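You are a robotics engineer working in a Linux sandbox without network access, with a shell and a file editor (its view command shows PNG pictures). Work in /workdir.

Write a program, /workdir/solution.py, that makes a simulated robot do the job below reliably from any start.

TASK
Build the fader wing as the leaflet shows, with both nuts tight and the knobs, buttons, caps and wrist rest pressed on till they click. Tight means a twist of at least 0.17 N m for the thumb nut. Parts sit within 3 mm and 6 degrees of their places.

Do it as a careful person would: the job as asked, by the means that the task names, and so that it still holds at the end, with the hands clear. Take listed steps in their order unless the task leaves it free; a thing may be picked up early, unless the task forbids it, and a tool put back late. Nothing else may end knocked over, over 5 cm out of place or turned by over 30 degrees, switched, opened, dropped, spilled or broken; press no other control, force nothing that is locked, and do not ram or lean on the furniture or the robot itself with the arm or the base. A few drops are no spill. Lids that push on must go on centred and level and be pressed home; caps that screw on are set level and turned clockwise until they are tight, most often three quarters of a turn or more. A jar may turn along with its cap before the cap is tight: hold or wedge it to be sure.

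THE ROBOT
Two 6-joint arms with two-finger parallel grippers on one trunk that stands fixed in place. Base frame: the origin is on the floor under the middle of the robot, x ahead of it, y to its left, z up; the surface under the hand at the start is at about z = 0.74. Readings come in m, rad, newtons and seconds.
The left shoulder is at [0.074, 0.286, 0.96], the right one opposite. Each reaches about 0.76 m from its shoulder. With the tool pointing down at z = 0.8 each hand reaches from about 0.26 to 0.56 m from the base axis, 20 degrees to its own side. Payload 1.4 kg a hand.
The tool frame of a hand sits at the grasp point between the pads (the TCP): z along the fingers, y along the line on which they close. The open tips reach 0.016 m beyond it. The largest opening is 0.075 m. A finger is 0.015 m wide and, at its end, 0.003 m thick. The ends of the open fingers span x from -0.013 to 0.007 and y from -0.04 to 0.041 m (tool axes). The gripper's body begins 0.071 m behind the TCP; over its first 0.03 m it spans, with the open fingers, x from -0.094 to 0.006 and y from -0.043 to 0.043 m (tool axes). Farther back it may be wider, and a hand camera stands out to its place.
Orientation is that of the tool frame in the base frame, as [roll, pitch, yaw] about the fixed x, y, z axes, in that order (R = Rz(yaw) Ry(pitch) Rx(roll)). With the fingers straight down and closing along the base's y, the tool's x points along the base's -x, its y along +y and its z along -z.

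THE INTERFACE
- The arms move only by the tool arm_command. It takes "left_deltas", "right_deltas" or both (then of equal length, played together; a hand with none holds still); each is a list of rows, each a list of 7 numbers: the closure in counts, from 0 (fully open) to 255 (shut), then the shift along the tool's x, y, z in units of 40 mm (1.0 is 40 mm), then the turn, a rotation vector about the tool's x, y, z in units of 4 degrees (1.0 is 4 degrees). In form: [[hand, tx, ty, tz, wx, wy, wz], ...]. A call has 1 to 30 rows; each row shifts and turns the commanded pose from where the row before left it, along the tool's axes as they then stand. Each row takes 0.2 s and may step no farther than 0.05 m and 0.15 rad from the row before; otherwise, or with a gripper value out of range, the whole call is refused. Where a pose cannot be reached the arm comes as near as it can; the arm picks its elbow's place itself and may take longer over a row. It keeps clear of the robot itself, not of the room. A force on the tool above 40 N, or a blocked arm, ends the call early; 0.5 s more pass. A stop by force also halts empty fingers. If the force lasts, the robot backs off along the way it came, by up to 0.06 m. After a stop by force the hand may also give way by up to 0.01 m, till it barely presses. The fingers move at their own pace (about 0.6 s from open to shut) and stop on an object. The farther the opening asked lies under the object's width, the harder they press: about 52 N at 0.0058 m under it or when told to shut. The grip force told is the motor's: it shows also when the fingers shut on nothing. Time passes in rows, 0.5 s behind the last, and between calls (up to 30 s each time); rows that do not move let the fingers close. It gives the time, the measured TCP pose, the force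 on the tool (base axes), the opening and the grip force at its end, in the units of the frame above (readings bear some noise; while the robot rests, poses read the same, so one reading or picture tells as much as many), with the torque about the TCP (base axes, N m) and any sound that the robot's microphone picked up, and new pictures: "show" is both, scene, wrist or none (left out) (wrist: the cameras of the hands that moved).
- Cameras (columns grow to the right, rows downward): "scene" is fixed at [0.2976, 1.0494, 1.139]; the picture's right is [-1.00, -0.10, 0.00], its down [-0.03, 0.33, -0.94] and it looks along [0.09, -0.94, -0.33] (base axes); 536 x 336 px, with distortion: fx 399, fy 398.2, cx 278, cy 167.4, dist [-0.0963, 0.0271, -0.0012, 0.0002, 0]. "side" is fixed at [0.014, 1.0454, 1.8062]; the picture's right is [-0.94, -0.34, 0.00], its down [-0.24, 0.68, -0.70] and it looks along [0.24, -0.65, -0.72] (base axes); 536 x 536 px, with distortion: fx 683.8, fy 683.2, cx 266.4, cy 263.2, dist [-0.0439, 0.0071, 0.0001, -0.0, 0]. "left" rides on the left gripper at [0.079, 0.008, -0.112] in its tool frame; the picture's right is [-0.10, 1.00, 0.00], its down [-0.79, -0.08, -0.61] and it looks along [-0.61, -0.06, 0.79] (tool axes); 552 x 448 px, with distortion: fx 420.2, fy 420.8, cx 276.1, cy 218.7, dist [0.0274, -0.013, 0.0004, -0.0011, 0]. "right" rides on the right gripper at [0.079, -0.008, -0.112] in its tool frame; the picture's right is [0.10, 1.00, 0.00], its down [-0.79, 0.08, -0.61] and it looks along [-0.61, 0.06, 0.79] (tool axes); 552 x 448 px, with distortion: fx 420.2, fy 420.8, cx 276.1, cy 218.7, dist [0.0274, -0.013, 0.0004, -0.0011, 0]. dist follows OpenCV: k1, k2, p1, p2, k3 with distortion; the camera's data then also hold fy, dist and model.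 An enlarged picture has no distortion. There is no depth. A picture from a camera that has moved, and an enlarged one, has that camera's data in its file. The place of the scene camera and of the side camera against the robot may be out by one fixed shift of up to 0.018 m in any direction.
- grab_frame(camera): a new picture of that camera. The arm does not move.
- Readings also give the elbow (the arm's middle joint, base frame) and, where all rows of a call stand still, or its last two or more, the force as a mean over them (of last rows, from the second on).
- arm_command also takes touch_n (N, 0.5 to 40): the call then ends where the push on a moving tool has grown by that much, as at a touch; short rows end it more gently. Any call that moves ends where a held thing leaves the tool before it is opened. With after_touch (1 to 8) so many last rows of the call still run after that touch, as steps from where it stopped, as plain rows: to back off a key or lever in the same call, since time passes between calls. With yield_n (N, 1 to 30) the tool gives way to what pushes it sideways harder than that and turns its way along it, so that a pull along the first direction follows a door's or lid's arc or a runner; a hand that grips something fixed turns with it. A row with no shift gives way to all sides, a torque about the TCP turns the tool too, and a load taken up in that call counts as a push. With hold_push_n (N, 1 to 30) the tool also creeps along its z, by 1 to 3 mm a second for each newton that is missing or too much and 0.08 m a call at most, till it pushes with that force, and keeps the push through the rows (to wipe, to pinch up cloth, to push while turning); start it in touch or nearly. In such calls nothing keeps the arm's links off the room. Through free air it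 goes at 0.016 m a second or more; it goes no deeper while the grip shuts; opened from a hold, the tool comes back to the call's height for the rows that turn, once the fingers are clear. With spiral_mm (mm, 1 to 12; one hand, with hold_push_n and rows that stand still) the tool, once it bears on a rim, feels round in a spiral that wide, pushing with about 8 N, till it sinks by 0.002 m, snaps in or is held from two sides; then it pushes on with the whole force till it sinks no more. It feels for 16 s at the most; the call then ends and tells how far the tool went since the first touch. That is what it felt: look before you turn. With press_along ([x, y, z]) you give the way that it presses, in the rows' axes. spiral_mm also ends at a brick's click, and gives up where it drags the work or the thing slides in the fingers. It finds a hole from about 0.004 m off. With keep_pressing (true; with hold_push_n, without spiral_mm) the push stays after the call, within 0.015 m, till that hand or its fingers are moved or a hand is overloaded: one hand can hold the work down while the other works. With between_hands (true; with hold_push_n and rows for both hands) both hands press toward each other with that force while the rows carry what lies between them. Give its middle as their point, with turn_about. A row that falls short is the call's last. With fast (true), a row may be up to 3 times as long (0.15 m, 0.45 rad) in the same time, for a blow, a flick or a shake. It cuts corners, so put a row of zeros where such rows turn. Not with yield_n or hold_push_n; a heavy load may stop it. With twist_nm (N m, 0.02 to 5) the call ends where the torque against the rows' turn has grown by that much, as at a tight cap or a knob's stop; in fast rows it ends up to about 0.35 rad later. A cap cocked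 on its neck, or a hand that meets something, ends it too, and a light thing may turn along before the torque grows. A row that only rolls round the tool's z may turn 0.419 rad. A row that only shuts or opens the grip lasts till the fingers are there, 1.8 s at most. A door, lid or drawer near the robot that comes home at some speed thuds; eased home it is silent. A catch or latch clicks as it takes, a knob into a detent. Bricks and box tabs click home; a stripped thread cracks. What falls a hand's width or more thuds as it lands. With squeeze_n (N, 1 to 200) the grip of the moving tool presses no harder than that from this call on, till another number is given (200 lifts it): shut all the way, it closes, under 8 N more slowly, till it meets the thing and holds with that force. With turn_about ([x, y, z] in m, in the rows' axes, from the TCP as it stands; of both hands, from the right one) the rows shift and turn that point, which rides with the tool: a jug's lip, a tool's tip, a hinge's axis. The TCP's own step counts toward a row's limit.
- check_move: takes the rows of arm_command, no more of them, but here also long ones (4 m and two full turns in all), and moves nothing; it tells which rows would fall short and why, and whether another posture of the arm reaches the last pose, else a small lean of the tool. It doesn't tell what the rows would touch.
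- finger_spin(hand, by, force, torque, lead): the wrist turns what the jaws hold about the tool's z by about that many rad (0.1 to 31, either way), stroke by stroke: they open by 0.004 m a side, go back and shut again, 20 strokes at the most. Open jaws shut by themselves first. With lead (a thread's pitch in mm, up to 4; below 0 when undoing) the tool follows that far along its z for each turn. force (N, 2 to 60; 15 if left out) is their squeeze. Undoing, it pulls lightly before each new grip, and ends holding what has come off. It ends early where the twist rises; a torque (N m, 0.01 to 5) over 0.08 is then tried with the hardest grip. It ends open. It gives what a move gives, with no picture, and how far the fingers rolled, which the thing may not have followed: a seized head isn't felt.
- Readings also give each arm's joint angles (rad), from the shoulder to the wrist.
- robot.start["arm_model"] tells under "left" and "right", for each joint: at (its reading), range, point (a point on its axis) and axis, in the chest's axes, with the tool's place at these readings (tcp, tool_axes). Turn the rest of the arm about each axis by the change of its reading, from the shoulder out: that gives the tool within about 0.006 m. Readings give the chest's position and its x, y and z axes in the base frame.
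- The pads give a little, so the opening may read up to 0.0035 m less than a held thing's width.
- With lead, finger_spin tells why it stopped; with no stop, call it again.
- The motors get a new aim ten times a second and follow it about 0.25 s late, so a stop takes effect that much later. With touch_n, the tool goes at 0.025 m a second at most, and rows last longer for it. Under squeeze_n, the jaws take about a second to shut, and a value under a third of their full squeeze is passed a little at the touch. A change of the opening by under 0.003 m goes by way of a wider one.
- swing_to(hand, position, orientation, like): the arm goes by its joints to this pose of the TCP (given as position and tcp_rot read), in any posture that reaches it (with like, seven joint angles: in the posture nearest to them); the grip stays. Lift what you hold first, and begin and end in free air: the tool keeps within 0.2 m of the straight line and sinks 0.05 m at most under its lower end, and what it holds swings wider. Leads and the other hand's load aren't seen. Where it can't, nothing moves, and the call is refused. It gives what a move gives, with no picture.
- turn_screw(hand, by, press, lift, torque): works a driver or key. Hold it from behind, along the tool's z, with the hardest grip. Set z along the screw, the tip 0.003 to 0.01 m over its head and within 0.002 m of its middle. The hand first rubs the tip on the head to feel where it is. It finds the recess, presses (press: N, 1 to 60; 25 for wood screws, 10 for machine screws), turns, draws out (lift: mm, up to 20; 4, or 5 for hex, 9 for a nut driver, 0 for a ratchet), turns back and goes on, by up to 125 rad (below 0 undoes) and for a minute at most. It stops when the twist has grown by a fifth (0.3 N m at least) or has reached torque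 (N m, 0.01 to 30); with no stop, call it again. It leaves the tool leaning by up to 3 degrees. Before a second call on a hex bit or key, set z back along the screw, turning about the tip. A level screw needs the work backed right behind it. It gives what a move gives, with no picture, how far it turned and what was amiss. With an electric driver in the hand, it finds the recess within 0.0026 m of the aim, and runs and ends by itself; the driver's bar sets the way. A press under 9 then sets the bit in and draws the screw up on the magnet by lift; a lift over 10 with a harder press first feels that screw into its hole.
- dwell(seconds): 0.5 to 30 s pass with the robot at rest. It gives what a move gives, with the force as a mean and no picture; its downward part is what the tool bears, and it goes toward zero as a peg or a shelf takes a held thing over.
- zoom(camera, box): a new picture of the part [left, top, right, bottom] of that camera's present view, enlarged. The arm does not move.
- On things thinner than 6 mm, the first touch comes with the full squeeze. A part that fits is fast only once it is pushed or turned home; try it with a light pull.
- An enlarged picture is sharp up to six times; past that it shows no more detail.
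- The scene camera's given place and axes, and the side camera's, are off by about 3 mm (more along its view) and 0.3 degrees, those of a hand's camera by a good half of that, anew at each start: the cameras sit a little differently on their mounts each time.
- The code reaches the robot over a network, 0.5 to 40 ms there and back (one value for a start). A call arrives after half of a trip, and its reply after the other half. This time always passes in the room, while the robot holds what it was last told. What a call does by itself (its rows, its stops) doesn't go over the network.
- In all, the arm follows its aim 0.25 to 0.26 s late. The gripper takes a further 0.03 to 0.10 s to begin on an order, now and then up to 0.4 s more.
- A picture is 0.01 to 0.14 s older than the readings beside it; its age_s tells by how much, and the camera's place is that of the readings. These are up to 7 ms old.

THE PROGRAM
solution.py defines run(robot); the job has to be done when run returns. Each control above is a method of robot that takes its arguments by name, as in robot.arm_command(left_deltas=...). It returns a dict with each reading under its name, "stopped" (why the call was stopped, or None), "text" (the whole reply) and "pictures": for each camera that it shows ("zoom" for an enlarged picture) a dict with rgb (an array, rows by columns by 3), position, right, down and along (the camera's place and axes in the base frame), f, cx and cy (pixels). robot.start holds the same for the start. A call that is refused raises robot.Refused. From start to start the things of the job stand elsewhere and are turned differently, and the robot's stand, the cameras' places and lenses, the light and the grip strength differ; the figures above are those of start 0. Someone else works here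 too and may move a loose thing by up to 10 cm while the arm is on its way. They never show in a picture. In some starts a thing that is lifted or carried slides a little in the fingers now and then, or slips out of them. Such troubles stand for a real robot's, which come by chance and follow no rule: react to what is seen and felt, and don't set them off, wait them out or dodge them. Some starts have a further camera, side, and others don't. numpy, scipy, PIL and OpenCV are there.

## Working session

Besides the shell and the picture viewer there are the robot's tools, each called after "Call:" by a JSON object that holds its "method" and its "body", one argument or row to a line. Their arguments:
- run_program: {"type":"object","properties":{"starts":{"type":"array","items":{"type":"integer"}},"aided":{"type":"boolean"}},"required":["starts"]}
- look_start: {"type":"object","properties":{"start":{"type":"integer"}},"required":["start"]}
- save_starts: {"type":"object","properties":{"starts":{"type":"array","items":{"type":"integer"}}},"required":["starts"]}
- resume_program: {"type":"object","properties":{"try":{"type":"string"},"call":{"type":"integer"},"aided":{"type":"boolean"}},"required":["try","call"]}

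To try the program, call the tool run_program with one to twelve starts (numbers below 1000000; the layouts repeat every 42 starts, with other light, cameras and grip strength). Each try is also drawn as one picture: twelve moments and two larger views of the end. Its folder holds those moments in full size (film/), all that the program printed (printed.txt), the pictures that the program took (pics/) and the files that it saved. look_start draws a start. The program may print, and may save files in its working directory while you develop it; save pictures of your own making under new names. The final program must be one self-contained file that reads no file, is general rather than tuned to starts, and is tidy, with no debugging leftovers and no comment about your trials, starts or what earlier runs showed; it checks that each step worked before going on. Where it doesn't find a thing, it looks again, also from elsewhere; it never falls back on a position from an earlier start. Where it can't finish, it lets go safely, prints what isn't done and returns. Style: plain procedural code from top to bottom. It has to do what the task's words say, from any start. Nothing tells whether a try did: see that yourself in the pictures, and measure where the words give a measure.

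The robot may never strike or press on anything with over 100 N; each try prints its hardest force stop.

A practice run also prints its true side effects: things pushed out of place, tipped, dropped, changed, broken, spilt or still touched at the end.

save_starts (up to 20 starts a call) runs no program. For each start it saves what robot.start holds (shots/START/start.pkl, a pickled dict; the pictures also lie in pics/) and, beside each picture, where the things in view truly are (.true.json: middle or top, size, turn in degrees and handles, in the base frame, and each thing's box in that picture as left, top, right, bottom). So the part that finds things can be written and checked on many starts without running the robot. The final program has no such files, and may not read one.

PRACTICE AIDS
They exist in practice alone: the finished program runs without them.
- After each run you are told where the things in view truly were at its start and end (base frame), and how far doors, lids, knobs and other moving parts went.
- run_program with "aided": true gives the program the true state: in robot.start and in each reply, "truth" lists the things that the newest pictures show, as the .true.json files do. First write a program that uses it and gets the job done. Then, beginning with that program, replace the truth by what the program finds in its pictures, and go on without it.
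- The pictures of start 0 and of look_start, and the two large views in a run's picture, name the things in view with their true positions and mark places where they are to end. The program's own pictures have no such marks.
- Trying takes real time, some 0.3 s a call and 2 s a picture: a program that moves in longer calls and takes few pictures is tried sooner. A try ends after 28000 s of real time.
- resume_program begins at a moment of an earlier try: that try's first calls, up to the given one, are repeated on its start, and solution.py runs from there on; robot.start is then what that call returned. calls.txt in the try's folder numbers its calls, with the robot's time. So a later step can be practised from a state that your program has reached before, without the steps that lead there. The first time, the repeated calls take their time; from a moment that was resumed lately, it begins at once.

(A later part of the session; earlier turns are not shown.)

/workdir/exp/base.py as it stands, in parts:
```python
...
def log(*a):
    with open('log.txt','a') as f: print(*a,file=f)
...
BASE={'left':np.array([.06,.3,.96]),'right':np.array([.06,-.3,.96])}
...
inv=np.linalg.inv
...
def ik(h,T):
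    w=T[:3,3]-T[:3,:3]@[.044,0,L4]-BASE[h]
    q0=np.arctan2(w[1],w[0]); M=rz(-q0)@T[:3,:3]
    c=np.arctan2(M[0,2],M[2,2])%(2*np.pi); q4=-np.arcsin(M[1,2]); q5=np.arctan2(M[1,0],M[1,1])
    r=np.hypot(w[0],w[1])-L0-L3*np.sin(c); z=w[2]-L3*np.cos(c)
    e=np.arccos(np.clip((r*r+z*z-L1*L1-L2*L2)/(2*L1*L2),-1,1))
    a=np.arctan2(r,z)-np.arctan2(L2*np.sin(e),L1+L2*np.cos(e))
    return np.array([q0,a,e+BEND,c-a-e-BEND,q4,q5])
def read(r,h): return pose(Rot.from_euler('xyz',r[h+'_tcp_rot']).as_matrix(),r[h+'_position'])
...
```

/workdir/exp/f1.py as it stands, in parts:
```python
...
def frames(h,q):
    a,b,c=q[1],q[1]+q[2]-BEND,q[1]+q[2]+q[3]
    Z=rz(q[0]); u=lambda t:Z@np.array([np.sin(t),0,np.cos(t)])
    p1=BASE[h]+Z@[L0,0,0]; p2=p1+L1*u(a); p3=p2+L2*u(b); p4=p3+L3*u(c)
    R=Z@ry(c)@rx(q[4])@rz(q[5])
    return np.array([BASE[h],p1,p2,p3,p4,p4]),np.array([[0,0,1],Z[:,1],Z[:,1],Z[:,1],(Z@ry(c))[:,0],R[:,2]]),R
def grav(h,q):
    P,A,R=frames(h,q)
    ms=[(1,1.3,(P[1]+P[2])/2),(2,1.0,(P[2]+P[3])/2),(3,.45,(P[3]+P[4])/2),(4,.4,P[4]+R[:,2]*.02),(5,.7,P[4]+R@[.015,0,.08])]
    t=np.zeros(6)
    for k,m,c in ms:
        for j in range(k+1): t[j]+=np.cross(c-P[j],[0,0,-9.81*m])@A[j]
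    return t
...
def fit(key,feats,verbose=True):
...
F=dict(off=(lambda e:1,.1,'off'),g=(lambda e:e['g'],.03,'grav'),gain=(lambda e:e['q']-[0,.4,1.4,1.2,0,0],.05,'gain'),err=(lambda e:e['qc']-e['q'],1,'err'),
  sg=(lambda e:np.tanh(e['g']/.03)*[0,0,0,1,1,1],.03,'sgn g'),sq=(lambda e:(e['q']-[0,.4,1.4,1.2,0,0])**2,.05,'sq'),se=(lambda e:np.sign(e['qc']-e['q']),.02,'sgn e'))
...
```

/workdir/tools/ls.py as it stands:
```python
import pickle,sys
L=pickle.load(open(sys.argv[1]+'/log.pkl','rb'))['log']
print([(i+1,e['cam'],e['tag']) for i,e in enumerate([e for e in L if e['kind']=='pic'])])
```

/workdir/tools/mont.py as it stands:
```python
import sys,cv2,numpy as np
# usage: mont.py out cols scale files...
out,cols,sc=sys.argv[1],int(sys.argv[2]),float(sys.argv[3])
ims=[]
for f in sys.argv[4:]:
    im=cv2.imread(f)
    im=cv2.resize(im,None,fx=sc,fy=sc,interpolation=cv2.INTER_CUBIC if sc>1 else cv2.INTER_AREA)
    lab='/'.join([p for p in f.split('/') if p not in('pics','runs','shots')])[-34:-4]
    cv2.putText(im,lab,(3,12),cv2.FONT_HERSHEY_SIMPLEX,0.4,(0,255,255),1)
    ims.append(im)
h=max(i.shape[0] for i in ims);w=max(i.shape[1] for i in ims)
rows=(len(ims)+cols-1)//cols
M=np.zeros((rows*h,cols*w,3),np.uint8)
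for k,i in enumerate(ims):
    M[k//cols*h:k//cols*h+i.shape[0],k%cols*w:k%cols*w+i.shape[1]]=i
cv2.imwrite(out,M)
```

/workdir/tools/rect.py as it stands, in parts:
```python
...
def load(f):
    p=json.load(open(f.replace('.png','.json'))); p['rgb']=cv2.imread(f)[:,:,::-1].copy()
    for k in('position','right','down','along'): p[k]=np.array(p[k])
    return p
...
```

```bash
cd /workdir && cat > /tmp/a.py <<'EOF'
exec(open('exp/f1.py').read().split("if __name__")[0])
K=[k for k in D if k[1]=='left']
for fs in (['off','g','err'],['off','g','err','sg'],['off','g','err','sg','gain','sq']):
    print(fs)
    for key in K: fit(key,[F[k] for k in fs])
for n in (1,2,3,4,6,8):
    print(n)
    for key in K: fit(key,[F[k] for k in ['off','g','err','sg']]+[(lambda e:np.sin(n*e['q']),.01,'s'),(lambda e:np.cos(n*e['q']),.01,'c')],False)
EOF
OMP_NUM_THREADS=1 python /tmp/a.py
```

```text
['off', 'g', 'err']
(0, 'left') cost 48 rms [0.45 0.48 0.38 3.25 2.56 2.07] mount [ 0.  -0.5 -1.3 -0.5  1.3  1.  11.2  3.2 -0. ]
     off[ -1.2 -24.7   4.  -55.5 -16.5  26. ] grav[ 0.   1.5  1.2  9.   1.8 14.8] err[-461.7  -27.3  -50.7 -102.8  -97.6  -72.9]
(13, 'left') cost 60 rms [0.67 0.67 0.44 2.81 2.8  2.29] mount [-0.7 -1.4 -2.8 -0.7  2.6  2.4 -1.4 -1.8  0. ]
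     off[  6.  -29.7  -1.   -9.6  25.6  10.5] grav[ 0.   1.8  3.4 11.1  7.1 38.9] err[-50.3 -26.1  11.8 -12.   69.7 -37.8]
(16, 'left') cost 46 rms [0.45 0.48 0.45 3.3  2.47 1.65] mount [ 1.1 -1.   1.3 -2.   1.5  0.4 -2.5 -2.2  0. ]
     off[  7.4 -23.4  -2.5   7.   26.8  -9.6] grav[ 0.   1.8  1.8 12.3  6.9 11.2] err[-415.3  -72.   -33.6  -59.7 -112.8  -52.6]
['off', 'g', 'err', 'sg']
(0, 'left') cost 46 rms [0.43 0.46 0.36 3.38 2.54 2.19] mount [-0.  -0.5 -1.2 -0.1  1.5  1.2 11.2  3.2 -0. ]
     off[ -0.9 -25.3   2.9 -55.4 -16.1  26.4] grav[ 0.   1.6  1.4 13.8 -1.7 33.4] err[-469.5  -29.1  -51.5  -89.9 -103.9  -74.2] sgn g[ 0.   0.   0.  -1.2  0.8 -0.7]
(13, 'left') cost 60 rms [0.66 0.67 0.44 2.82 2.84 2.32] mount [-0.7 -1.4 -2.8 -0.7  2.6  2.4 -1.5 -1.7  0. ]
     off[  6.4 -30.2  -1.7  -9.8  25.6  10.9] grav[ 0.   1.8  3.6 12.1  5.9 14.7] err[-49.3 -27.5   9.2 -14.5  69.8 -36.3] sgn g[ 0.   0.   0.  -0.3  0.2  1.1]
(16, 'left') cost 45 rms [0.44 0.47 0.45 3.16 2.35 1.58] mount [ 1.2 -1.   1.3 -2.1  1.4  0.3 -2.3 -2.3  0. ]
     off[  7.2 -21.3  -1.9   7.3  26.6  -9.9] grav[ 0.   1.6  1.5 10.4  7.5 59.5] err[-417.2  -65.7  -28.4  -52.  -113.2  -65.3] sgn g[ 0.   0.   0.   0.8 -0.2 -2.2]
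['off', 'g', 'err', 'sg', 'gain', 'sq']
(0, 'left') cost 40 rms [0.34 0.43 0.33 3.37 2.32 2.11] mount [-0.1 -0.1 -1.8  1.7  1.2  1.  11.5  3.  -0. ]
     off[ -1.4 -49.5  24.4 -55.6 -16.   26.3] grav[ 0.   4.8 -3.1 19.1 19.8 13. ] err[-458.2  -30.4  -44.2  -87.  -109.2  -63.5] sgn g[ 0.   0.   0.  -0.8  0.4 -0.3] gain[  0.5 -25.8  -4.2   1.1  13.6   0.1] sq[  3.6  -1.1   5.9 -15.9  -0.1  -0.2]
(13, 'left') cost 54 rms [0.63 0.64 0.4  2.83 2.32 2.28] mount [-0.8 -1.1 -3.4 -0.1  2.8  2.6 -0.3 -1.8  0. ]
     off[  6.4 -51.9  25.6  -9.8  26.   10.4] grav[ 0.   5.1 -2.8 21.8 13.8  4.9] err[-47.3 -42.  -27.3 -33.1  72.9 -15. ] sgn g[ 0.   0.   0.  -1.   0.3  0.9] gain[ -4.1 -28.4   1.    1.8   5.9  -0.1] sq[-1.2  5.5 -0.9 -9.7 -3.2  0.2]
(16, 'left') cost 42 rms [0.43 0.44 0.42 3.13 2.26 1.62] mount [ 1.1 -0.9  1.  -1.8  1.6  0.6 -1.9 -2.4  0. ]
     off[  6.2 -12.2  -5.3   6.7  26.5 -10.2] grav[ 0.   0.8  1.8 12.8 10.7 73.1] err[-409.8  -60.2  -22.4  -48.9 -110.9  -48.3] sgn g[ 0.   0.   0.   0.6  0.1 -2.8] gain[-6.2  4.8  0.3  2.3  3.  -0.2] sq[-7.  -2.3 -0.9  0.8  1.9  0.1]
1
(0, 'left') cost 40 rms [0.34 0.43 0.33 3.35 2.32 2.08] mount [-0.1 -0.1 -1.7  1.6  1.2  1.  11.6  3.  -0. ]
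(13, 'left') cost 54 rms [0.63 0.64 0.4  2.81 2.34 2.28] mount [-0.8 -1.2 -3.3 -0.3  2.7  2.6 -0.4 -1.8  0. ]
(16, 'left') cost 41 rms [0.42 0.44 0.41 3.21 2.26 1.64] mount [ 1.  -0.9  1.1 -1.6  1.7  0.7 -1.9 -2.6  0. ]
2
(0, 'left') cost 40 rms [0.34 0.43 0.35 3.28 2.35 2.  ] mount [-0.1 -0.1 -1.8  1.6  1.2  1.  11.6  3.  -0. ]
(13, 'left') cost 54 rms [0.63 0.64 0.4  2.81 2.37 2.25] mount [-0.8 -1.2 -3.2 -0.3  2.7  2.5 -0.4 -1.7  0. ]
(16, 'left') cost 40 rms [0.39 0.43 0.44 3.11 2.36 1.54] mount [ 1.1 -0.8  1.  -1.9  1.7  0.6 -2.1 -2.4  0. ]
3
(0, 'left') cost 40 rms [0.35 0.44 0.36 3.17 2.17 2.03] mount [-0.  -0.1 -1.7  1.3  1.2  1.  11.8  3.  -0. ]
(13, 'left') cost 54 rms [0.63 0.64 0.41 2.85 2.4  2.22] mount [-0.8 -1.3 -3.1 -0.4  2.7  2.6 -0.4 -1.7  0. ]
(16, 'left') cost 40 rms [0.38 0.43 0.46 3.11 2.24 1.6 ] mount [ 1.1 -0.8  0.9 -2.1  1.6  0.5 -2.2 -2.2  0. ]
4
(0, 'left') cost 42 rms [0.37 0.46 0.36 3.15 2.28 2.01] mount [-0.  -0.3 -1.4  0.9  1.2  0.9 11.9  3.  -0. ]
(13, 'left') cost 55 rms [0.64 0.64 0.42 2.88 2.39 2.24] mount [-0.8 -1.5 -2.8 -0.6  2.7  2.5 -0.3 -1.7  0. ]
(16, 'left') cost 40 rms [0.38 0.43 0.46 3.09 2.31 1.53] mount [ 1.2 -0.9  1.1 -2.3  1.5  0.4 -2.  -2.2  0. ]
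6
(0, 'left') cost 43 rms [0.38 0.45 0.37 3.2  2.52 2.05] mount [ 0.  -0.6 -1.   0.1  1.1  0.9 11.4  3.2 -0. ]
(13, 'left') cost 56 rms [0.64 0.65 0.43 2.95 2.57 2.28] mount [-0.8 -1.7 -2.5 -0.7  2.6  2.5 -0.8 -2.   0. ]
(16, 'left') cost 40 rms [0.37 0.44 0.47 3.02 2.32 1.51] mount [ 1.2 -1.2  1.3 -2.4  1.3  0.2 -2.  -2.2  0. ]
8
(0, 'left') cost 42 rms [0.37 0.44 0.36 3.   2.47 2.08] mount [-0.  -0.6 -0.9 -0.2  1.1  0.9 11.3  3.2 -0. ]
(13, 'left') cost 57 rms [0.64 0.66 0.45 2.86 2.72 2.19] mount [-0.7 -1.6 -2.6 -0.7  2.7  2.5 -1.3 -1.9  0. ]
(16, 'left') cost 40 rms [0.37 0.45 0.48 2.83 2.36 1.52] mount [ 1.2 -1.1  1.3 -2.5  1.   0.  -1.9 -1.9  0. ]
```

```bash
cd /workdir && cat > /tmp/a.py <<'EOF'
exec(open('exp/f1.py').read().split("if __name__")[0])
for key in [(0,'left'),(13,'left'),(16,'left'),(16,'right'),(0,'right')]:
    E,R,x=fit(key,[F['off'],F['g']],False)
    out=[]
    for a,b in zip(E,E[1:]):
        if b['tag'] in('ch','ch from1','ch from-1') and np.abs(b['q']-a['q']).max()<.1:
            out.append('%s e%+.0f>%+.0f mv%+.0f dq%+.1f>%+.1f'%(b['tag'][7:],1e3*(a['qc']-a['q'])[0],1e3*(b['qc']-b['q'])[0],1e3*(b['q']-a['q'])[0],a['dq'][0]*1e3,b['dq'][0]*1e3))
    print(' | '.join(out[:22]))
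EOF
OMP_NUM_THREADS=1 python /tmp/a.py
```

```text
(0, 'left') cost 69 rms [0.58 0.65 0.52 3.48 3.19 2.42] mount [ 0.  -0.4 -1.3 -0.   1.1  0.8 10.7  3.4 -0. ]
 e+10>+2 mv+8 dq-0.7>+4.1 |  e-8>-0 mv-8 dq-1.4>-3.6 |  e+5>+0 mv+5 dq-3.2>-2.0 |  e-6>+0 mv-6 dq+1.3>-0.4 |  e-4>-0 mv-4 dq+1.0>-2.3 |  e+7>-1 mv+8 dq-8.4>-6.6 | 1 e-1>-5 mv+4 dq-4.1>-3.6 | -1 e-5>+1 mv-6 dq-3.6>-7.9 |  e+4>-0 mv+4 dq-1.8>+1.8 |  e-7>-0 mv-7 dq+0.5>-1.0 |  e+3>-2 mv+5 dq-3.3>-0.6 |  e-9>-1 mv-8 dq-2.7>-6.1 |  e+2>-0 mv+2 dq-6.1>-3.4 |  e+5>+0 mv+5 dq-0.2>+4.9 | 1 e+0>-9 mv+9 dq+1.7>+4.0 | -1 e-9>+3 mv-12 dq+4.0>-0.7 |  e+4>-0 mv+4 dq+2.1>+5.3 |  e-5>+1 mv-6 dq+0.1>+0.1 |  e-7>-2 mv-5 dq-2.3>-4.8 |  e+6>-1 mv+6 dq-6.4>-3.5 |  e+3>-1 mv+4 dq-0.7>+2.7 |  e-3>+2 mv-5 dq-2.6>-3.0
(13, 'left') cost 65 rms [0.69 0.66 0.5  2.73 3.04 2.28] mount [-0.6 -1.4 -3.1 -1.5  2.3  2.1 -1.8 -1.5  0. ]
 e+2>-2 mv+4 dq+2.2>+5.4 |  e-2>+3 mv-4 dq+3.5>+3.2 |  e+8>+1 mv+7 dq-2.3>+0.3 |  e-2>+3 mv-5 dq+3.2>-0.1 |  e-4>+0 mv-4 dq+1.6>-3.0 |  e+10>+3 mv+7 dq-6.4>-1.9 | 1 e+3>-2 mv+5 dq-1.2>+0.7 | -1 e-2>+7 mv-9 dq+0.7>-6.5 |  e+9>+4 mv+5 dq-0.2>+2.8 |  e-2>+4 mv-6 dq+3.3>+0.8 |  e-2>+3 mv-5 dq-5.0>-6.5 |  e+12>+7 mv+6 dq-0.7>+4.0 |  e-2>+2 mv-4 dq-0.4>-1.7 |  e+9>+2 mv+7 dq-1.7>+0.8 | 1 e+2>-3 mv+5 dq+0.8>+3.5 | -1 e-3>+9 mv-12 dq+3.5>-1.6 |  e+13>+2 mv+11 dq+1.8>+2.6 |  e+12>+5 mv+7 dq+1.7>+6.0 |  e-2>+5 mv-7 dq+3.3>-0.1 |  e+14>+8 mv+6 dq-3.3>-1.0 |  e-2>+4 mv-6 dq-0.2>-1.6 |  e+9>+5 mv+4 dq-8.2>-4.3
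(16, 'left') cost 79 rms [0.73 0.74 0.68 3.31 3.11 2.08] mount [ 1.2 -1.   1.3 -2.2  1.2  0.2 -2.2 -1.9  0. ]
 e+6>-2 mv+9 dq-5.9>+0.0 |  e+4>-1 mv+5 dq-3.5>+1.1 |  e-8>-1 mv-8 dq+0.7>-4.1 |  e-9>-2 mv-7 dq+0.4>-2.5 |  e-8>+1 mv-9 dq+0.6>-3.3 |  e+6>-5 mv+11 dq-8.4>-5.9 | 1 e-5>-7 mv+3 dq-4.5>-2.0 | -1 e-7>+8 mv-15 dq-2.0>-8.1 |  e+0>-3 mv+4 dq-4.4>-0.1 |  e-10>-4 mv-7 dq+1.8>-4.1 |  e+7>-2 mv+9 dq-5.3>-1.4 |  e-8>-2 mv-6 dq-3.8>-6.8 |  e+5>-2 mv+7 dq-5.8>-2.1 |  e+7>-2 mv+9 dq+0.0>+1.1 | 1 e-2>-5 mv+4 dq-0.3>+7.7 | -1 e-5>+5 mv-10 dq+7.7>-1.3 |  e-7>+1 mv-8 dq+3.6>-1.9 |  e+4>-5 mv+10 dq-2.2>+2.1 |  e-10>-1 mv-9 dq-0.2>-4.5 |  e+6>-1 mv+6 dq-3.1>-0.6 |  e-10>-2 mv-8 dq-1.7>-7.6 |  e+6>-3 mv+9 dq-3.8>-0.0
(16, 'right') cost 93 rms [0.79 0.98 0.63 3.76 3.77 2.91] mount [ 0.   0.  -1.3 -6.7  0.1  0.1  5.6 -5.9  0. ]
 e+4>-1 mv+5 dq-3.5>+1.2 |  e+4>+1 mv+3 dq+3.5>+5.7 |  e-7>-1 mv-6 dq+6.0>+2.7 |  e-7>+0 mv-8 dq+3.2>+1.3 |  e-6>-0 mv-5 dq+5.7>-0.1 |  e+7>+0 mv+7 dq-1.9>+0.9 | 1 e+0>-6 mv+6 dq-0.8>+3.2 | -1 e-6>+7 mv-12 dq+3.2>-1.4 |  e-6>-1 mv-5 dq+5.6>+1.6 |  e+6>+1 mv+6 dq+1.6>+5.2 |  e-6>-0 mv-5 dq+5.1>+3.7 |  e-5>+1 mv-6 dq+4.9>+1.8 |  e-6>+0 mv-6 dq+3.8>+0.9 |  e+2>+1 mv+1 dq+0.8>+2.1 | 1 e+1>-6 mv+7 dq+2.3>+4.1 | -1 e-6>+7 mv-13 dq+4.1>-0.4 |  e+9>-1 mv+10 dq-0.6>+2.0 |  e+10>+2 mv+8 dq-0.8>+3.4 |  e-4>+3 mv-6 dq+5.3>+2.1 |  e-4>+2 mv-6 dq+4.7>+0.3
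(0, 'right') cost 111 rms [1.34 1.1  0.96 3.36 4.02 2.59] mount [-1.7 -1.   0.6 -3.  -1.3  0.1 -5.1 -3.9 -0. ]
 e+4>-1 mv+5 dq-2.4>+0.3 |  e+9>-1 mv+9 dq+4.2>+6.6 |  e-8>+1 mv-9 dq+5.2>+1.6 |  e+7>-0 mv+7 dq-2.3>+0.7 |  e-7>-0 mv-6 dq+9.5>+4.8 |  e-9>-1 mv-8 dq+5.4>+2.2 | 1 e-1>-4 mv+3 dq+3.0>+5.9 | -1 e-4>+7 mv-11 dq+5.9>-0.9 |  e-7>-1 mv-6 dq+3.0>-0.6 |  e-2>+0 mv-2 dq+5.2>+2.7 |  e+4>+1 mv+4 dq-0.6>+3.6 |  e+9>+0 mv+8 dq-0.9>+2.6 |  e-6>+1 mv-7 dq+6.7>+2.0 |  e-5>+1 mv-7 dq+5.3>+1.8 | 1 e+1>-5 mv+6 dq+0.3>+5.1 | -1 e-5>+6 mv-10 dq+5.1>-1.0 |  e+7>+1 mv+6 dq-2.2>+1.3 |  e-7>+1 mv-8 dq+6.1>+1.3 |  e-6>-0 mv-6 dq+6.4>+2.7 |  e+7>+1 mv+5 dq-1.9>+2.2
```

```bash
cd /workdir
python tools/ls.py runs/008_start11; ls runs/008_start11/pics | head -5; ls runs/008_start11/pics | wc -l; cat exp/e4.py
```

```text
[(1, 'right', 'motor fader 0 -93'), (2, 'right', 'motor fader 0 -93'), (3, 'right', 'motor fader 0 -93'), (4, 'right', 'motor fader 0 -93'), (5, 'right', 'motor fader 7 -104'), (6, 'right', 'motor fader 7 -104'), (7, 'right', 'motor fader 7 -104'), (8, 'right', 'motor fader 7 -104'), (9, 'right', 'fader cap 0 -2'), (10, 'right', 'fader cap 0 -2'), (11, 'right', 'fader cap 0 -2'), (12, 'right', 'fader cap 0 -2'), (13, 'right', 'mute button 0 -54'), (14, 'right', 'mute button 0 -54'), (15, 'right', 'mute button 0 -54'), (16, 'right', 'mute button 0 -54'), (17, 'right', 'green knob 0 15'), (18, 'right', 'green knob 0 15'), (19, 'right', 'green knob 0 15'), (20, 'right', 'green knob 0 15'), (21, 'right', 'fader cap 90 134'), (22, 'right', 'fader cap 90 134'), (23, 'right', 'fader cap 90 134'), (24, 'right', 'fader cap 90 134'), (25, 'right', 'red knob 89 175'), (26, 'right', 'red knob 89 175'), (27, 'right', 'red knob 89 175'), (28, 'right', 'red knob 89 175'), (29, 'right',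 'mute button 90 58'), (30, 'right', 'mute button 90 58'), (31, 'right', 'mute button 90 58'), (32, 'right', 'mute button 90 58'), (33, 'right', 'blue knob 90 -2'), (34, 'right', 'blue knob 90 -2'), (35, 'right', 'blue knob 90 -2'), (36, 'right', 'blue knob 90 -2')]
000_left.json
000_left.png
000_right.json
000_right.png
000_scene.json
80
def main(robot):
    for hh in BASE: log(ik(hh,read(robot.start,hh)),robot.start['arm_model'][hh]['at'])
    c=np.array(thing('chassis')[0]['centre']); pl=np.array(thing('plate')[0]['centre']); wr=np.array(thing('rest')[0]['centre'])
    jgo('left',pose(down(20),(.25,.45,.95)))
    h='right'
    for t in robot.start['truth']:
        P=np.array(t['centre'])
        if P[1]>0 : continue
        if not(t['tilt']) and t is not [u for u in thing(t['name'].split()[-1]) if u['name'].split()[-1]==t['name'].split()[-1] and not u['tilt'] and u['centre'][1]<=0][0]: continue
        az=np.degrees(np.arctan2(P[1]+.3,P[0]-.06))
        for yaw,lean in ((0,0),(0,25),(-90,0),(90,0)):
            for out in (0,10,20,30):
                R=rz(np.radians(az))@ry(-np.radians(out))@down(yaw,lean)
                T=viewpose(h,P,R,.21,(276,150))
                if ok(h,T): break
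            else: continue
            U=T.copy(); U[2,3]+=.05
            if ok(h,U): jgo(h,U,False)
            jgo(h,T); zoom_at(h,P,2 if 'motor' in t['name'] else 3.5,t['name']+' %d %d'%(t['tilt'],t['yaw']))
```

```bash
cd /workdir && ls runs/008_start11/pics/*zoom*.png | head -3; F=$(ls runs/008_start11/pics/*zoom*.png); python tools/mont.py view/a.png 3 1 $(echo $F | cut -d' ' -f1-6); python tools/mont.py view/b.png 7 .42 $(echo $F | cut -d' ' -f9-36)
```

```text
runs/008_start11/pics/008_zoom.png
runs/008_start11/pics/012_zoom.png
runs/008_start11/pics/016_zoom.png
```

View /workdir/view/a.png

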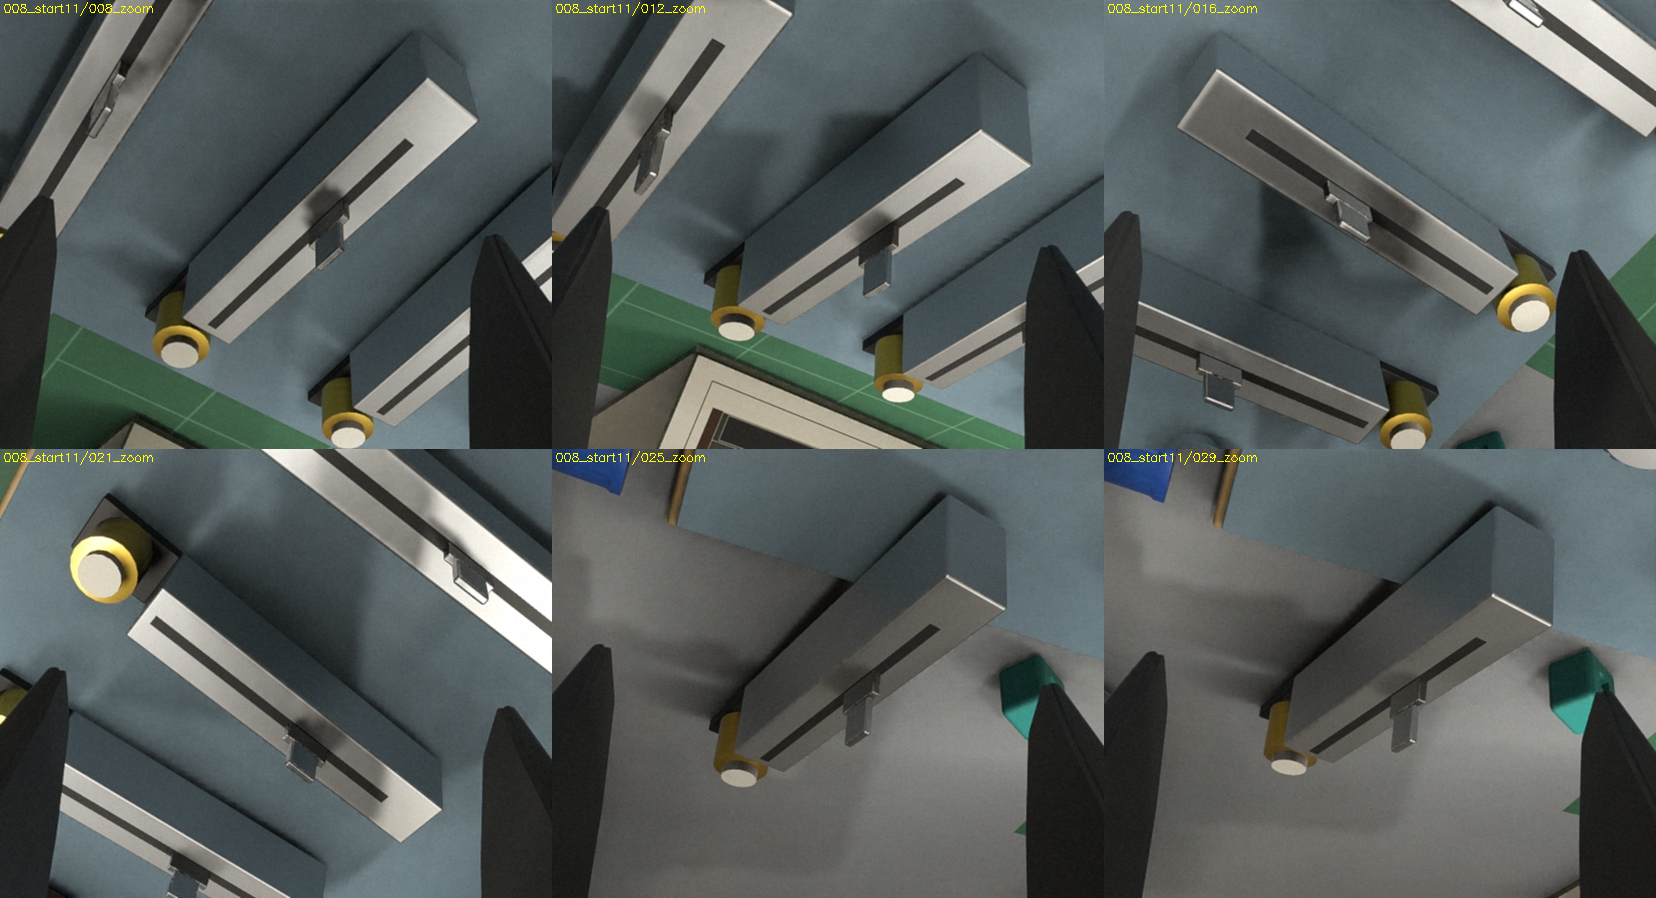

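View /workdir/view/b.png

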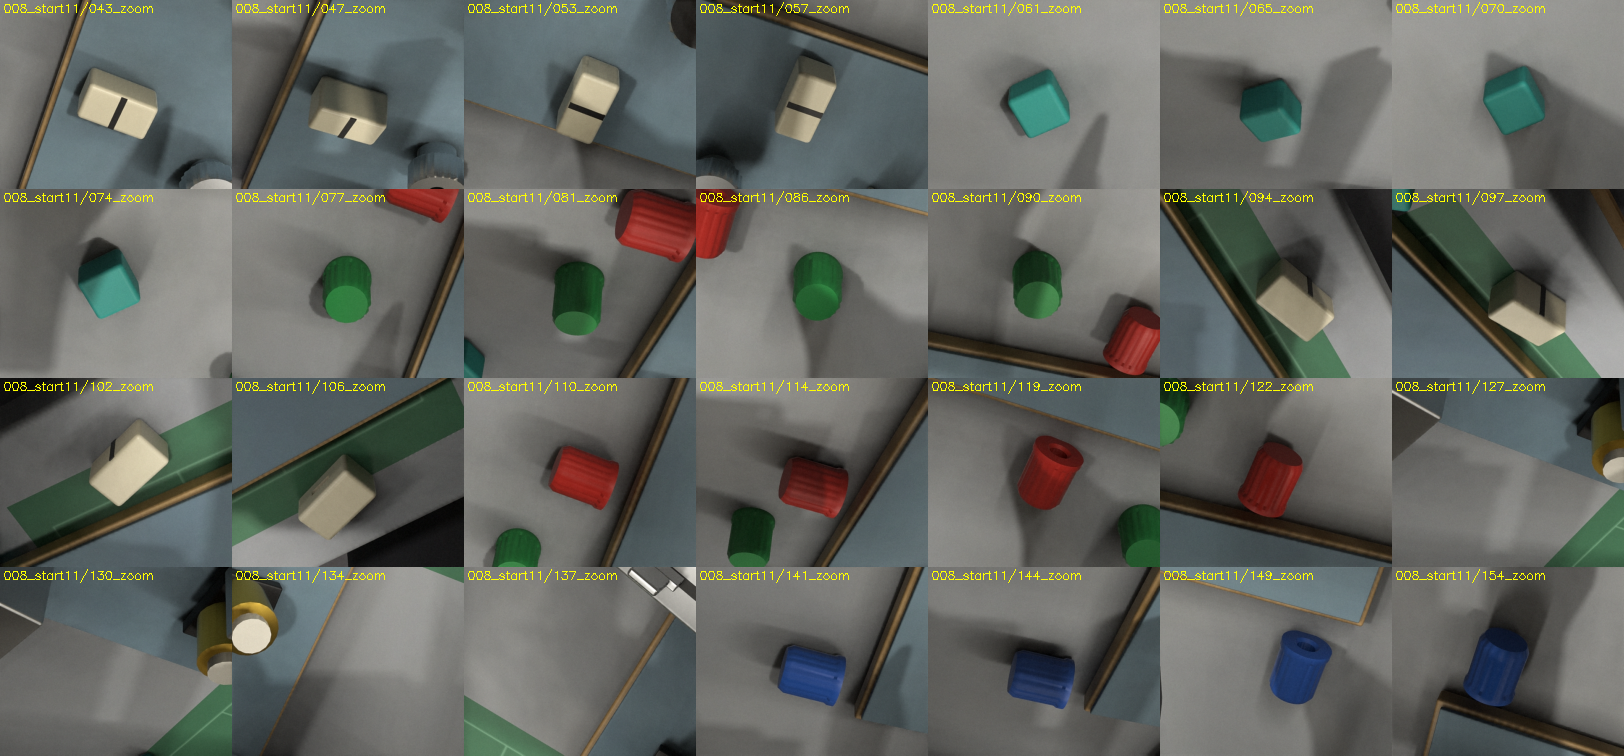

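```bash
cd /workdir && cat > /tmp/a.py <<'EOF'
exec(open('exp/f1.py').read().split("if __name__")[0])
for s in (0,13,16):
  L=pickle.load(open(f'runs/009_start{s}/log.pkl','rb'))['log']
  for h in BASE:
    X=[];Y=[];G=[]
    for e in L:
        if e['kind']=='move' and e['h']==h and not e['r']['stopped']:
            r=e['r'];T=read(r,h);q=ik(h,T);P,A,R=frames(h,q)
            J=np.r_[np.cross(A,T[:3,3]-P).T,A.T]
            X.append(ik(h,e['cmd'])-q);Y.append(J.T@np.r_[r[h+'_ft_force'],r[h+'_moment']]);G.append(grav(h,q))
    X,Y,G=map(np.array,(X,Y,G)); o=[]
    for j in range(6):
        A=np.c_[X[:,j],np.ones(len(X)),G[:,j]]; c=np.linalg.lstsq(A,Y[:,j],rcond=1e-6)[0]; o.append((c[0],c[1],c[2],np.std(Y[:,j]-A@c),np.std(Y[:,j])))
    print(s,h);print(np.array(o).T.round(3))
EOF
OMP_NUM_THREADS=1 python /tmp/a.py
```

```text
0 left
[[-30.296  15.558 -69.241  46.164  -1.892  -4.227]
 [  0.053   0.001  -1.949  -0.029  -0.012  -0.013]
 [  0.      0.011   0.335   0.231   0.062  -0.965]
 [  0.278   0.34    0.48    0.519   0.143   0.121]
 [  0.309   0.405   1.087   0.737   0.145   0.133]]
0 right
[[ 10.283  20.355 -80.198  70.642   1.442  -5.69 ]
 [ -0.147  -0.261  -2.113   0.203   0.019   0.014]
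 [  0.      0.049   0.419   0.173   0.251  -0.713]
 [  0.414   0.52    0.846   0.888   0.149   0.125]
 [  0.416   0.66    1.36    1.104   0.155   0.135]]
13 left
[[-11.414   4.644 -26.078  15.559  -0.422  -1.735]
 [  0.033  -0.484   6.681   0.185   0.012  -0.022]
 [  0.      0.083  -1.29   -0.475   0.032  -0.648]
 [  0.268   0.355   0.84    0.609   0.112   0.111]
 [  0.29    0.395   1.026   0.692   0.112   0.116]]
13 right
[[-16.235  25.532 -88.349  76.47   -5.366  -1.79 ]
 [ -0.045   0.309   1.546   0.056  -0.007  -0.009]
 [  0.     -0.02   -0.311   0.126   0.163  -0.343]
 [  0.367   0.387   0.547   0.737   0.124   0.141]
 [  0.379   0.626   1.383   1.133   0.137   0.142]]
16 left
[[-27.865  20.53  -79.388  55.75   -1.739  -5.923]
 [ -0.06   -0.101  -1.628   0.044   0.014  -0.008]
 [  0.      0.024   0.267   0.403   0.166  -1.131]
 [  0.328   0.391   0.519   0.555   0.144   0.131]
 [  0.369   0.532   1.274   0.879   0.148   0.148]]
16 right
[[-12.149  18.565 -79.443  61.13   -1.899  -6.211]
 [  0.02   -0.18    0.089   0.047  -0.012   0.007]
 [  0.      0.037  -0.027   0.039   0.051  -0.543]
 [  0.405   0.477   0.741   0.908   0.13    0.152]
 [  0.409   0.607   1.298   1.113   0.133   0.162]]
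```

```bash
cd /workdir && cat > /tmp/a.py <<'EOF'
exec(open('exp/f1.py').read().split("if __name__")[0])
for s in (0,13,16):
  L=pickle.load(open(f'runs/009_start{s}/log.pkl','rb'))['log']
  for h in BASE:
    X=[];Y=[]
    for e in L:
        if e['kind']=='move' and e['h']==h and not e['r']['stopped']:
            r=e['r'];T=read(r,h);q=ik(h,T);P,A,R=frames(h,q)
            J=np.r_[np.cross(A,T[:3,3]-P).T,A.T]
            if np.linalg.svd(J)[1][-1]<.03: continue
            Ji=inv(J.T)
            X.append(np.c_[Ji*(ik(h,e['cmd'])-q),Ji,Ji*grav(h,q)]);Y.append(np.r_[r[h+'_ft_force'],r[h+'_moment']])
    X,Y=map(np.array,(X,Y))
    for sl in (slice(0,3),slice(3,6)):
        A=X[:,sl].reshape(-1,18);y=Y[:,sl].ravel();c=np.linalg.lstsq(A,y,rcond=1e-6)[0]
        print(s,h,c[:6].round(1),'res %.3f of %.3f'%(np.std(y-A@c),np.std(y)))
EOF
OMP_NUM_THREADS=1 python /tmp/a.py
```

```text
0 left [-33.3 -35.7 -22.2  -1.9 -16.2  -2.9] res 0.837 of 2.108
0 left [ 1.8  0.1  0.1 -2.7 -3.8 -2. ] res 0.026 of 0.042
0 right [ -9.8 -30.7 -12.7  17.9 -19.8  -9.8] res 1.622 of 2.904
0 right [-3.8 -0.6  0.7 -1.4 -2.8 -1.5] res 0.026 of 0.039
13 left [ -8.1 -13.5  -2.8  -6.3  -7.3   1. ] res 1.525 of 1.977
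13 left [-3.   0.3 -0.5 -0.4 -1.2 -0.7] res 0.034 of 0.043
13 right [-37.8 -41.9  -0.6 -10.9   9.8   7.2] res 1.095 of 2.983
13 right [ 3.6 -1.4  1.1 -1.7 -3.3 -1.7] res 0.025 of 0.039
16 left [-30.2 -32.2 -20.6  -7.   -2.9  -4.2] res 0.788 of 2.412
16 left [ 0.1 -0.2  0.1 -1.9 -3.1 -1.4] res 0.028 of 0.042
16 right [-13.9 -24.4 -17.6   5.2  -7.4   1.1] res 1.076 of 2.918
16 right [-1.3 -0.3  0.2 -1.3 -3.5 -2.4] res 0.025 of 0.042
```

```bash
cd /workdir && python -c "
import pickle,numpy as np
for n in range(20):
    s=pickle.load(open(f'shots/{n}/start.pkl','rb'))
    print(n,s['chest position'],s['left_position'],s['right_position'],s['left_tcp_rot'],s['pictures']['left']['f'],s['pictures']['left']['cx'],s['pictures']['left']['rgb'].shape, np.round(s['arm_model']['left']['point'][0],3) if 'point' in s['arm_model']['left'] else '')
print(s['arm_model']['left']); print({k:v for k,v in s['pictures']['left'].items() if k!='rgb'})
"; cat runs/008_start11/pics/008_zoom.json; cat runs/008_start11/calls.txt | head -3; ls runs/008_start11
```

```text
0 [0.0002, 0.0, 0.96] [0.271, 0.0365, 0.9715] [0.3287, -0.2165, 0.9708] [-3.141, 0.009, 3.13] 420.2 276.1 (448, 552, 3) [ 0.06   0.3   -0.041]
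1 [-0.0001, 0.0001, 0.96] [0.2697, 0.0408, 0.9728] [0.2859, -0.1703, 1.0237] [-3.14, 0.011, 3.133] 420.2 276.1 (448, 552, 3) [ 0.06   0.3   -0.041]
2 [0.0001, 0.0, 0.96] [0.2684, 0.0508, 0.9716] [0.2358, -0.4932, 0.9679] [3.139, 0.005, 3.131] 420.2 276.1 (448, 552, 3) [ 0.06   0.3   -0.041]
3 [0.0001, 0.0001, 0.9601] [0.3126, 0.1235, 0.9722] [0.257, -0.0898, 0.9999] [3.137, 0.012, 3.14] 420.2 276.1 (448, 552, 3) [ 0.06   0.3   -0.041]
4 [-0.0, -0.0001, 0.96] [0.3065, 0.1266, 0.971] [0.3131, -0.1108, 0.9716] [-3.126, -0.001, 3.131] 420.2 276.1 (448, 552, 3) [ 0.06   0.3   -0.041]
5 [0.0, -0.0001, 0.96] [0.2886, 0.1683, 1.0022] [0.3055, -0.1292, 0.971] [-3.131, 0.0, 3.136] 420.2 276.1 (448, 552, 3) [ 0.06   0.3   -0.041]
6 [0.0001, 0.0002, 0.96] [0.3199, 0.2324, 0.9709] [0.3139, -0.1132, 0.9714] [3.138, 0.005, 3.136] 420.2 276.1 (448, 552, 3) [ 0.06   0.3   -0.041]
7 [-0.0, -0.0001, 0.96] [0.3404, 0.2416, 0.9704] [0.298, -0.4003, 0.9678] [-3.14, -0.023, 3.138] 420.2 276.1 (448, 552, 3) [ 0.06   0.3   -0.041]
8 [-0.0002, 0.0, 0.96] [0.2631, 0.0697, 0.9716] [0.3448, -0.1968, 0.9712] [-3.129, -0.002, 3.133] 420.2 276.1 (448, 552, 3) [ 0.06   0.3   -0.041]
9 [0.0002, 0.0001, 0.96] [0.2664, 0.0621, 0.9719] [0.3003, -0.1408, 0.9703] [3.142, 0.009, 3.131] 420.2 276.1 (448, 552, 3) [ 0.06   0.3   -0.041]
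10 [-0.0, 0.0001, 0.96] [0.2584, 0.0861, 1.025] [0.3066, -0.1279, 0.9706] [-3.137, 0.002, 3.133] 420.2 276.1 (448, 552, 3) [ 0.06   0.3   -0.041]
11 [0.0, 0.0, 0.9598] [0.3154, 0.1057, 0.9719] [0.3443, -0.1962, 0.9712] [-3.136, 0.002, 3.13] 420.2 276.1 (448, 552, 3) [ 0.06   0.3   -0.041]
12 [0.0, -0.0001, 0.9599] [0.2592, 0.0876, 0.9974] [0.3025, -0.1368, 1.0083] [-3.142, 0.007, 3.131] 420.2 276.1 (448, 552, 3) [ 0.06   0.3   -0.041]
13 [0.0002, -0.0002, 0.96] [0.3066, 0.1279, 0.9717] [0.2962, -0.154, 0.971] [-3.128, 0.0, 3.131] 420.2 276.1 (448, 552, 3) [ 0.06   0.3   -0.041]
14 [0.0001, 0.0001, 0.9601] [0.2536, 0.0997, 1.0078] [0.2525, -0.473, 0.9679] [-3.14, 0.003, 3.131] 420.2 276.1 (448, 552, 3) [ 0.06   0.3   -0.041]
15 [-0.0002, -0.0001, 0.9601] [0.2633, 0.0643, 0.9725] [0.2976, -0.1507, 0.9991] [-3.127, -0.002, 3.133] 420.2 276.1 (448, 552, 3) [ 0.06   0.3   -0.041]
16 [0.0, -0.0, 0.96] [0.3128, 0.112, 0.9714] [0.3387, -0.2016, 0.971] [-3.128, 0.002, 3.131] 420.2 276.1 (448, 552, 3) [ 0.06   0.3   -0.041]
17 [-0.0001, 0.0002, 0.9598] [0.3471, 0.1907, 0.9717] [0.3198, -0.0927, 0.9712] [3.138, 0.011, 3.133] 420.2 276.1 (448, 552, 3) [ 0.06   0.3   -0.041]
18 [0.0002, -0.0002, 0.96] [0.3229, 0.0934, 0.9708] [0.3001, -0.1459, 0.9707] [3.138, 0.009, 3.138] 420.2 276.1 (448, 552, 3) [ 0.06   0.3   -0.041]
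19 [0.0002, 0.0001, 0.96] [0.2562, 0.0891, 1.021] [0.3102, -0.1174, 0.9717] [-3.131, -0.003, 3.131] 420.2 276.1 (448, 552, 3) [ 0.06   0.3   -0.041]
{'at': [0.71646, 0.19024, 0.0, 1.45403, 1.49208, 1.5605, 0.70581], 'range': [[-2.58309, 3.01942], [-1.53589, 2.05949], [0.0, 0.0], [0.03491, 3.05433], [-1.53589, 1.53589], [0.03491, 3.10669], [-2.05949, 2.05949]], 'point': [[0.06, 0.3, -0.0409], [0.0751, 0.2868, 0.0], [0.0751, 0.2868, 0.0], [0.1127, 0.2541, 0.2592], [0.3003, 0.0907, 0.3011], [0.3304, 0.0645, 0.2273], [0.3005, 0.0901, 0.1918]], 'axis': [[0.0, 0.0, -1.0], [0.6568, 0.7541, 0.0], [0.0, 0.0, 0.0], [0.6568, 0.7541, 0.0], [0.6568, 0.7541, 0.0], [0.7541, -0.6568, 0.0052], [0.0029, 0.0112, 0.9999]], 'slides': [False, False, False, False, False, False, False], 'tcp': [0.2561, 0.0891, 0.0609], 'tool_axes': [[-0.9999, 0.0107, 0.0027], [0.0107, 0.9999, -0.0113], [-0.0029, -0.0112, -0.9999]]}
{'position': array([0.177 , 0.0981, 1.1334]), 'right': array([ 0.1099,  0.9939, -0.0116]), 'down': array([ 0.7887, -0.0801,  0.6096]), 'along': array([ 0.6048, -0.0762, -0.7926]), 'f': 420.2, 'cx': 276.1, 'cy': 218.7, 'fy': 420.8, 'dist': array([ 0.0274, -0.013 ,  0.0004, -0.0011,  0.    ]), 'model': 'radial', 'age_s': 0.026}
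{"position": [0.4153, -0.1218, 0.9274], "right": [-0.5539, 0.8325, -0.0159], "down": [0.5636, 0.389, 0.7288], "along": [0.6128, 0.3948, -0.6847], "f": 843.1, "cx": 271.8, "cy": 334.0, "age_s": 0.093}1 6.6 s arm_command
2 10.5 s arm_command
3 16.2 s arm_command
calls.txt
film
film.png
log.pkl
log.txt
pics
printed.txt
solution.py
```

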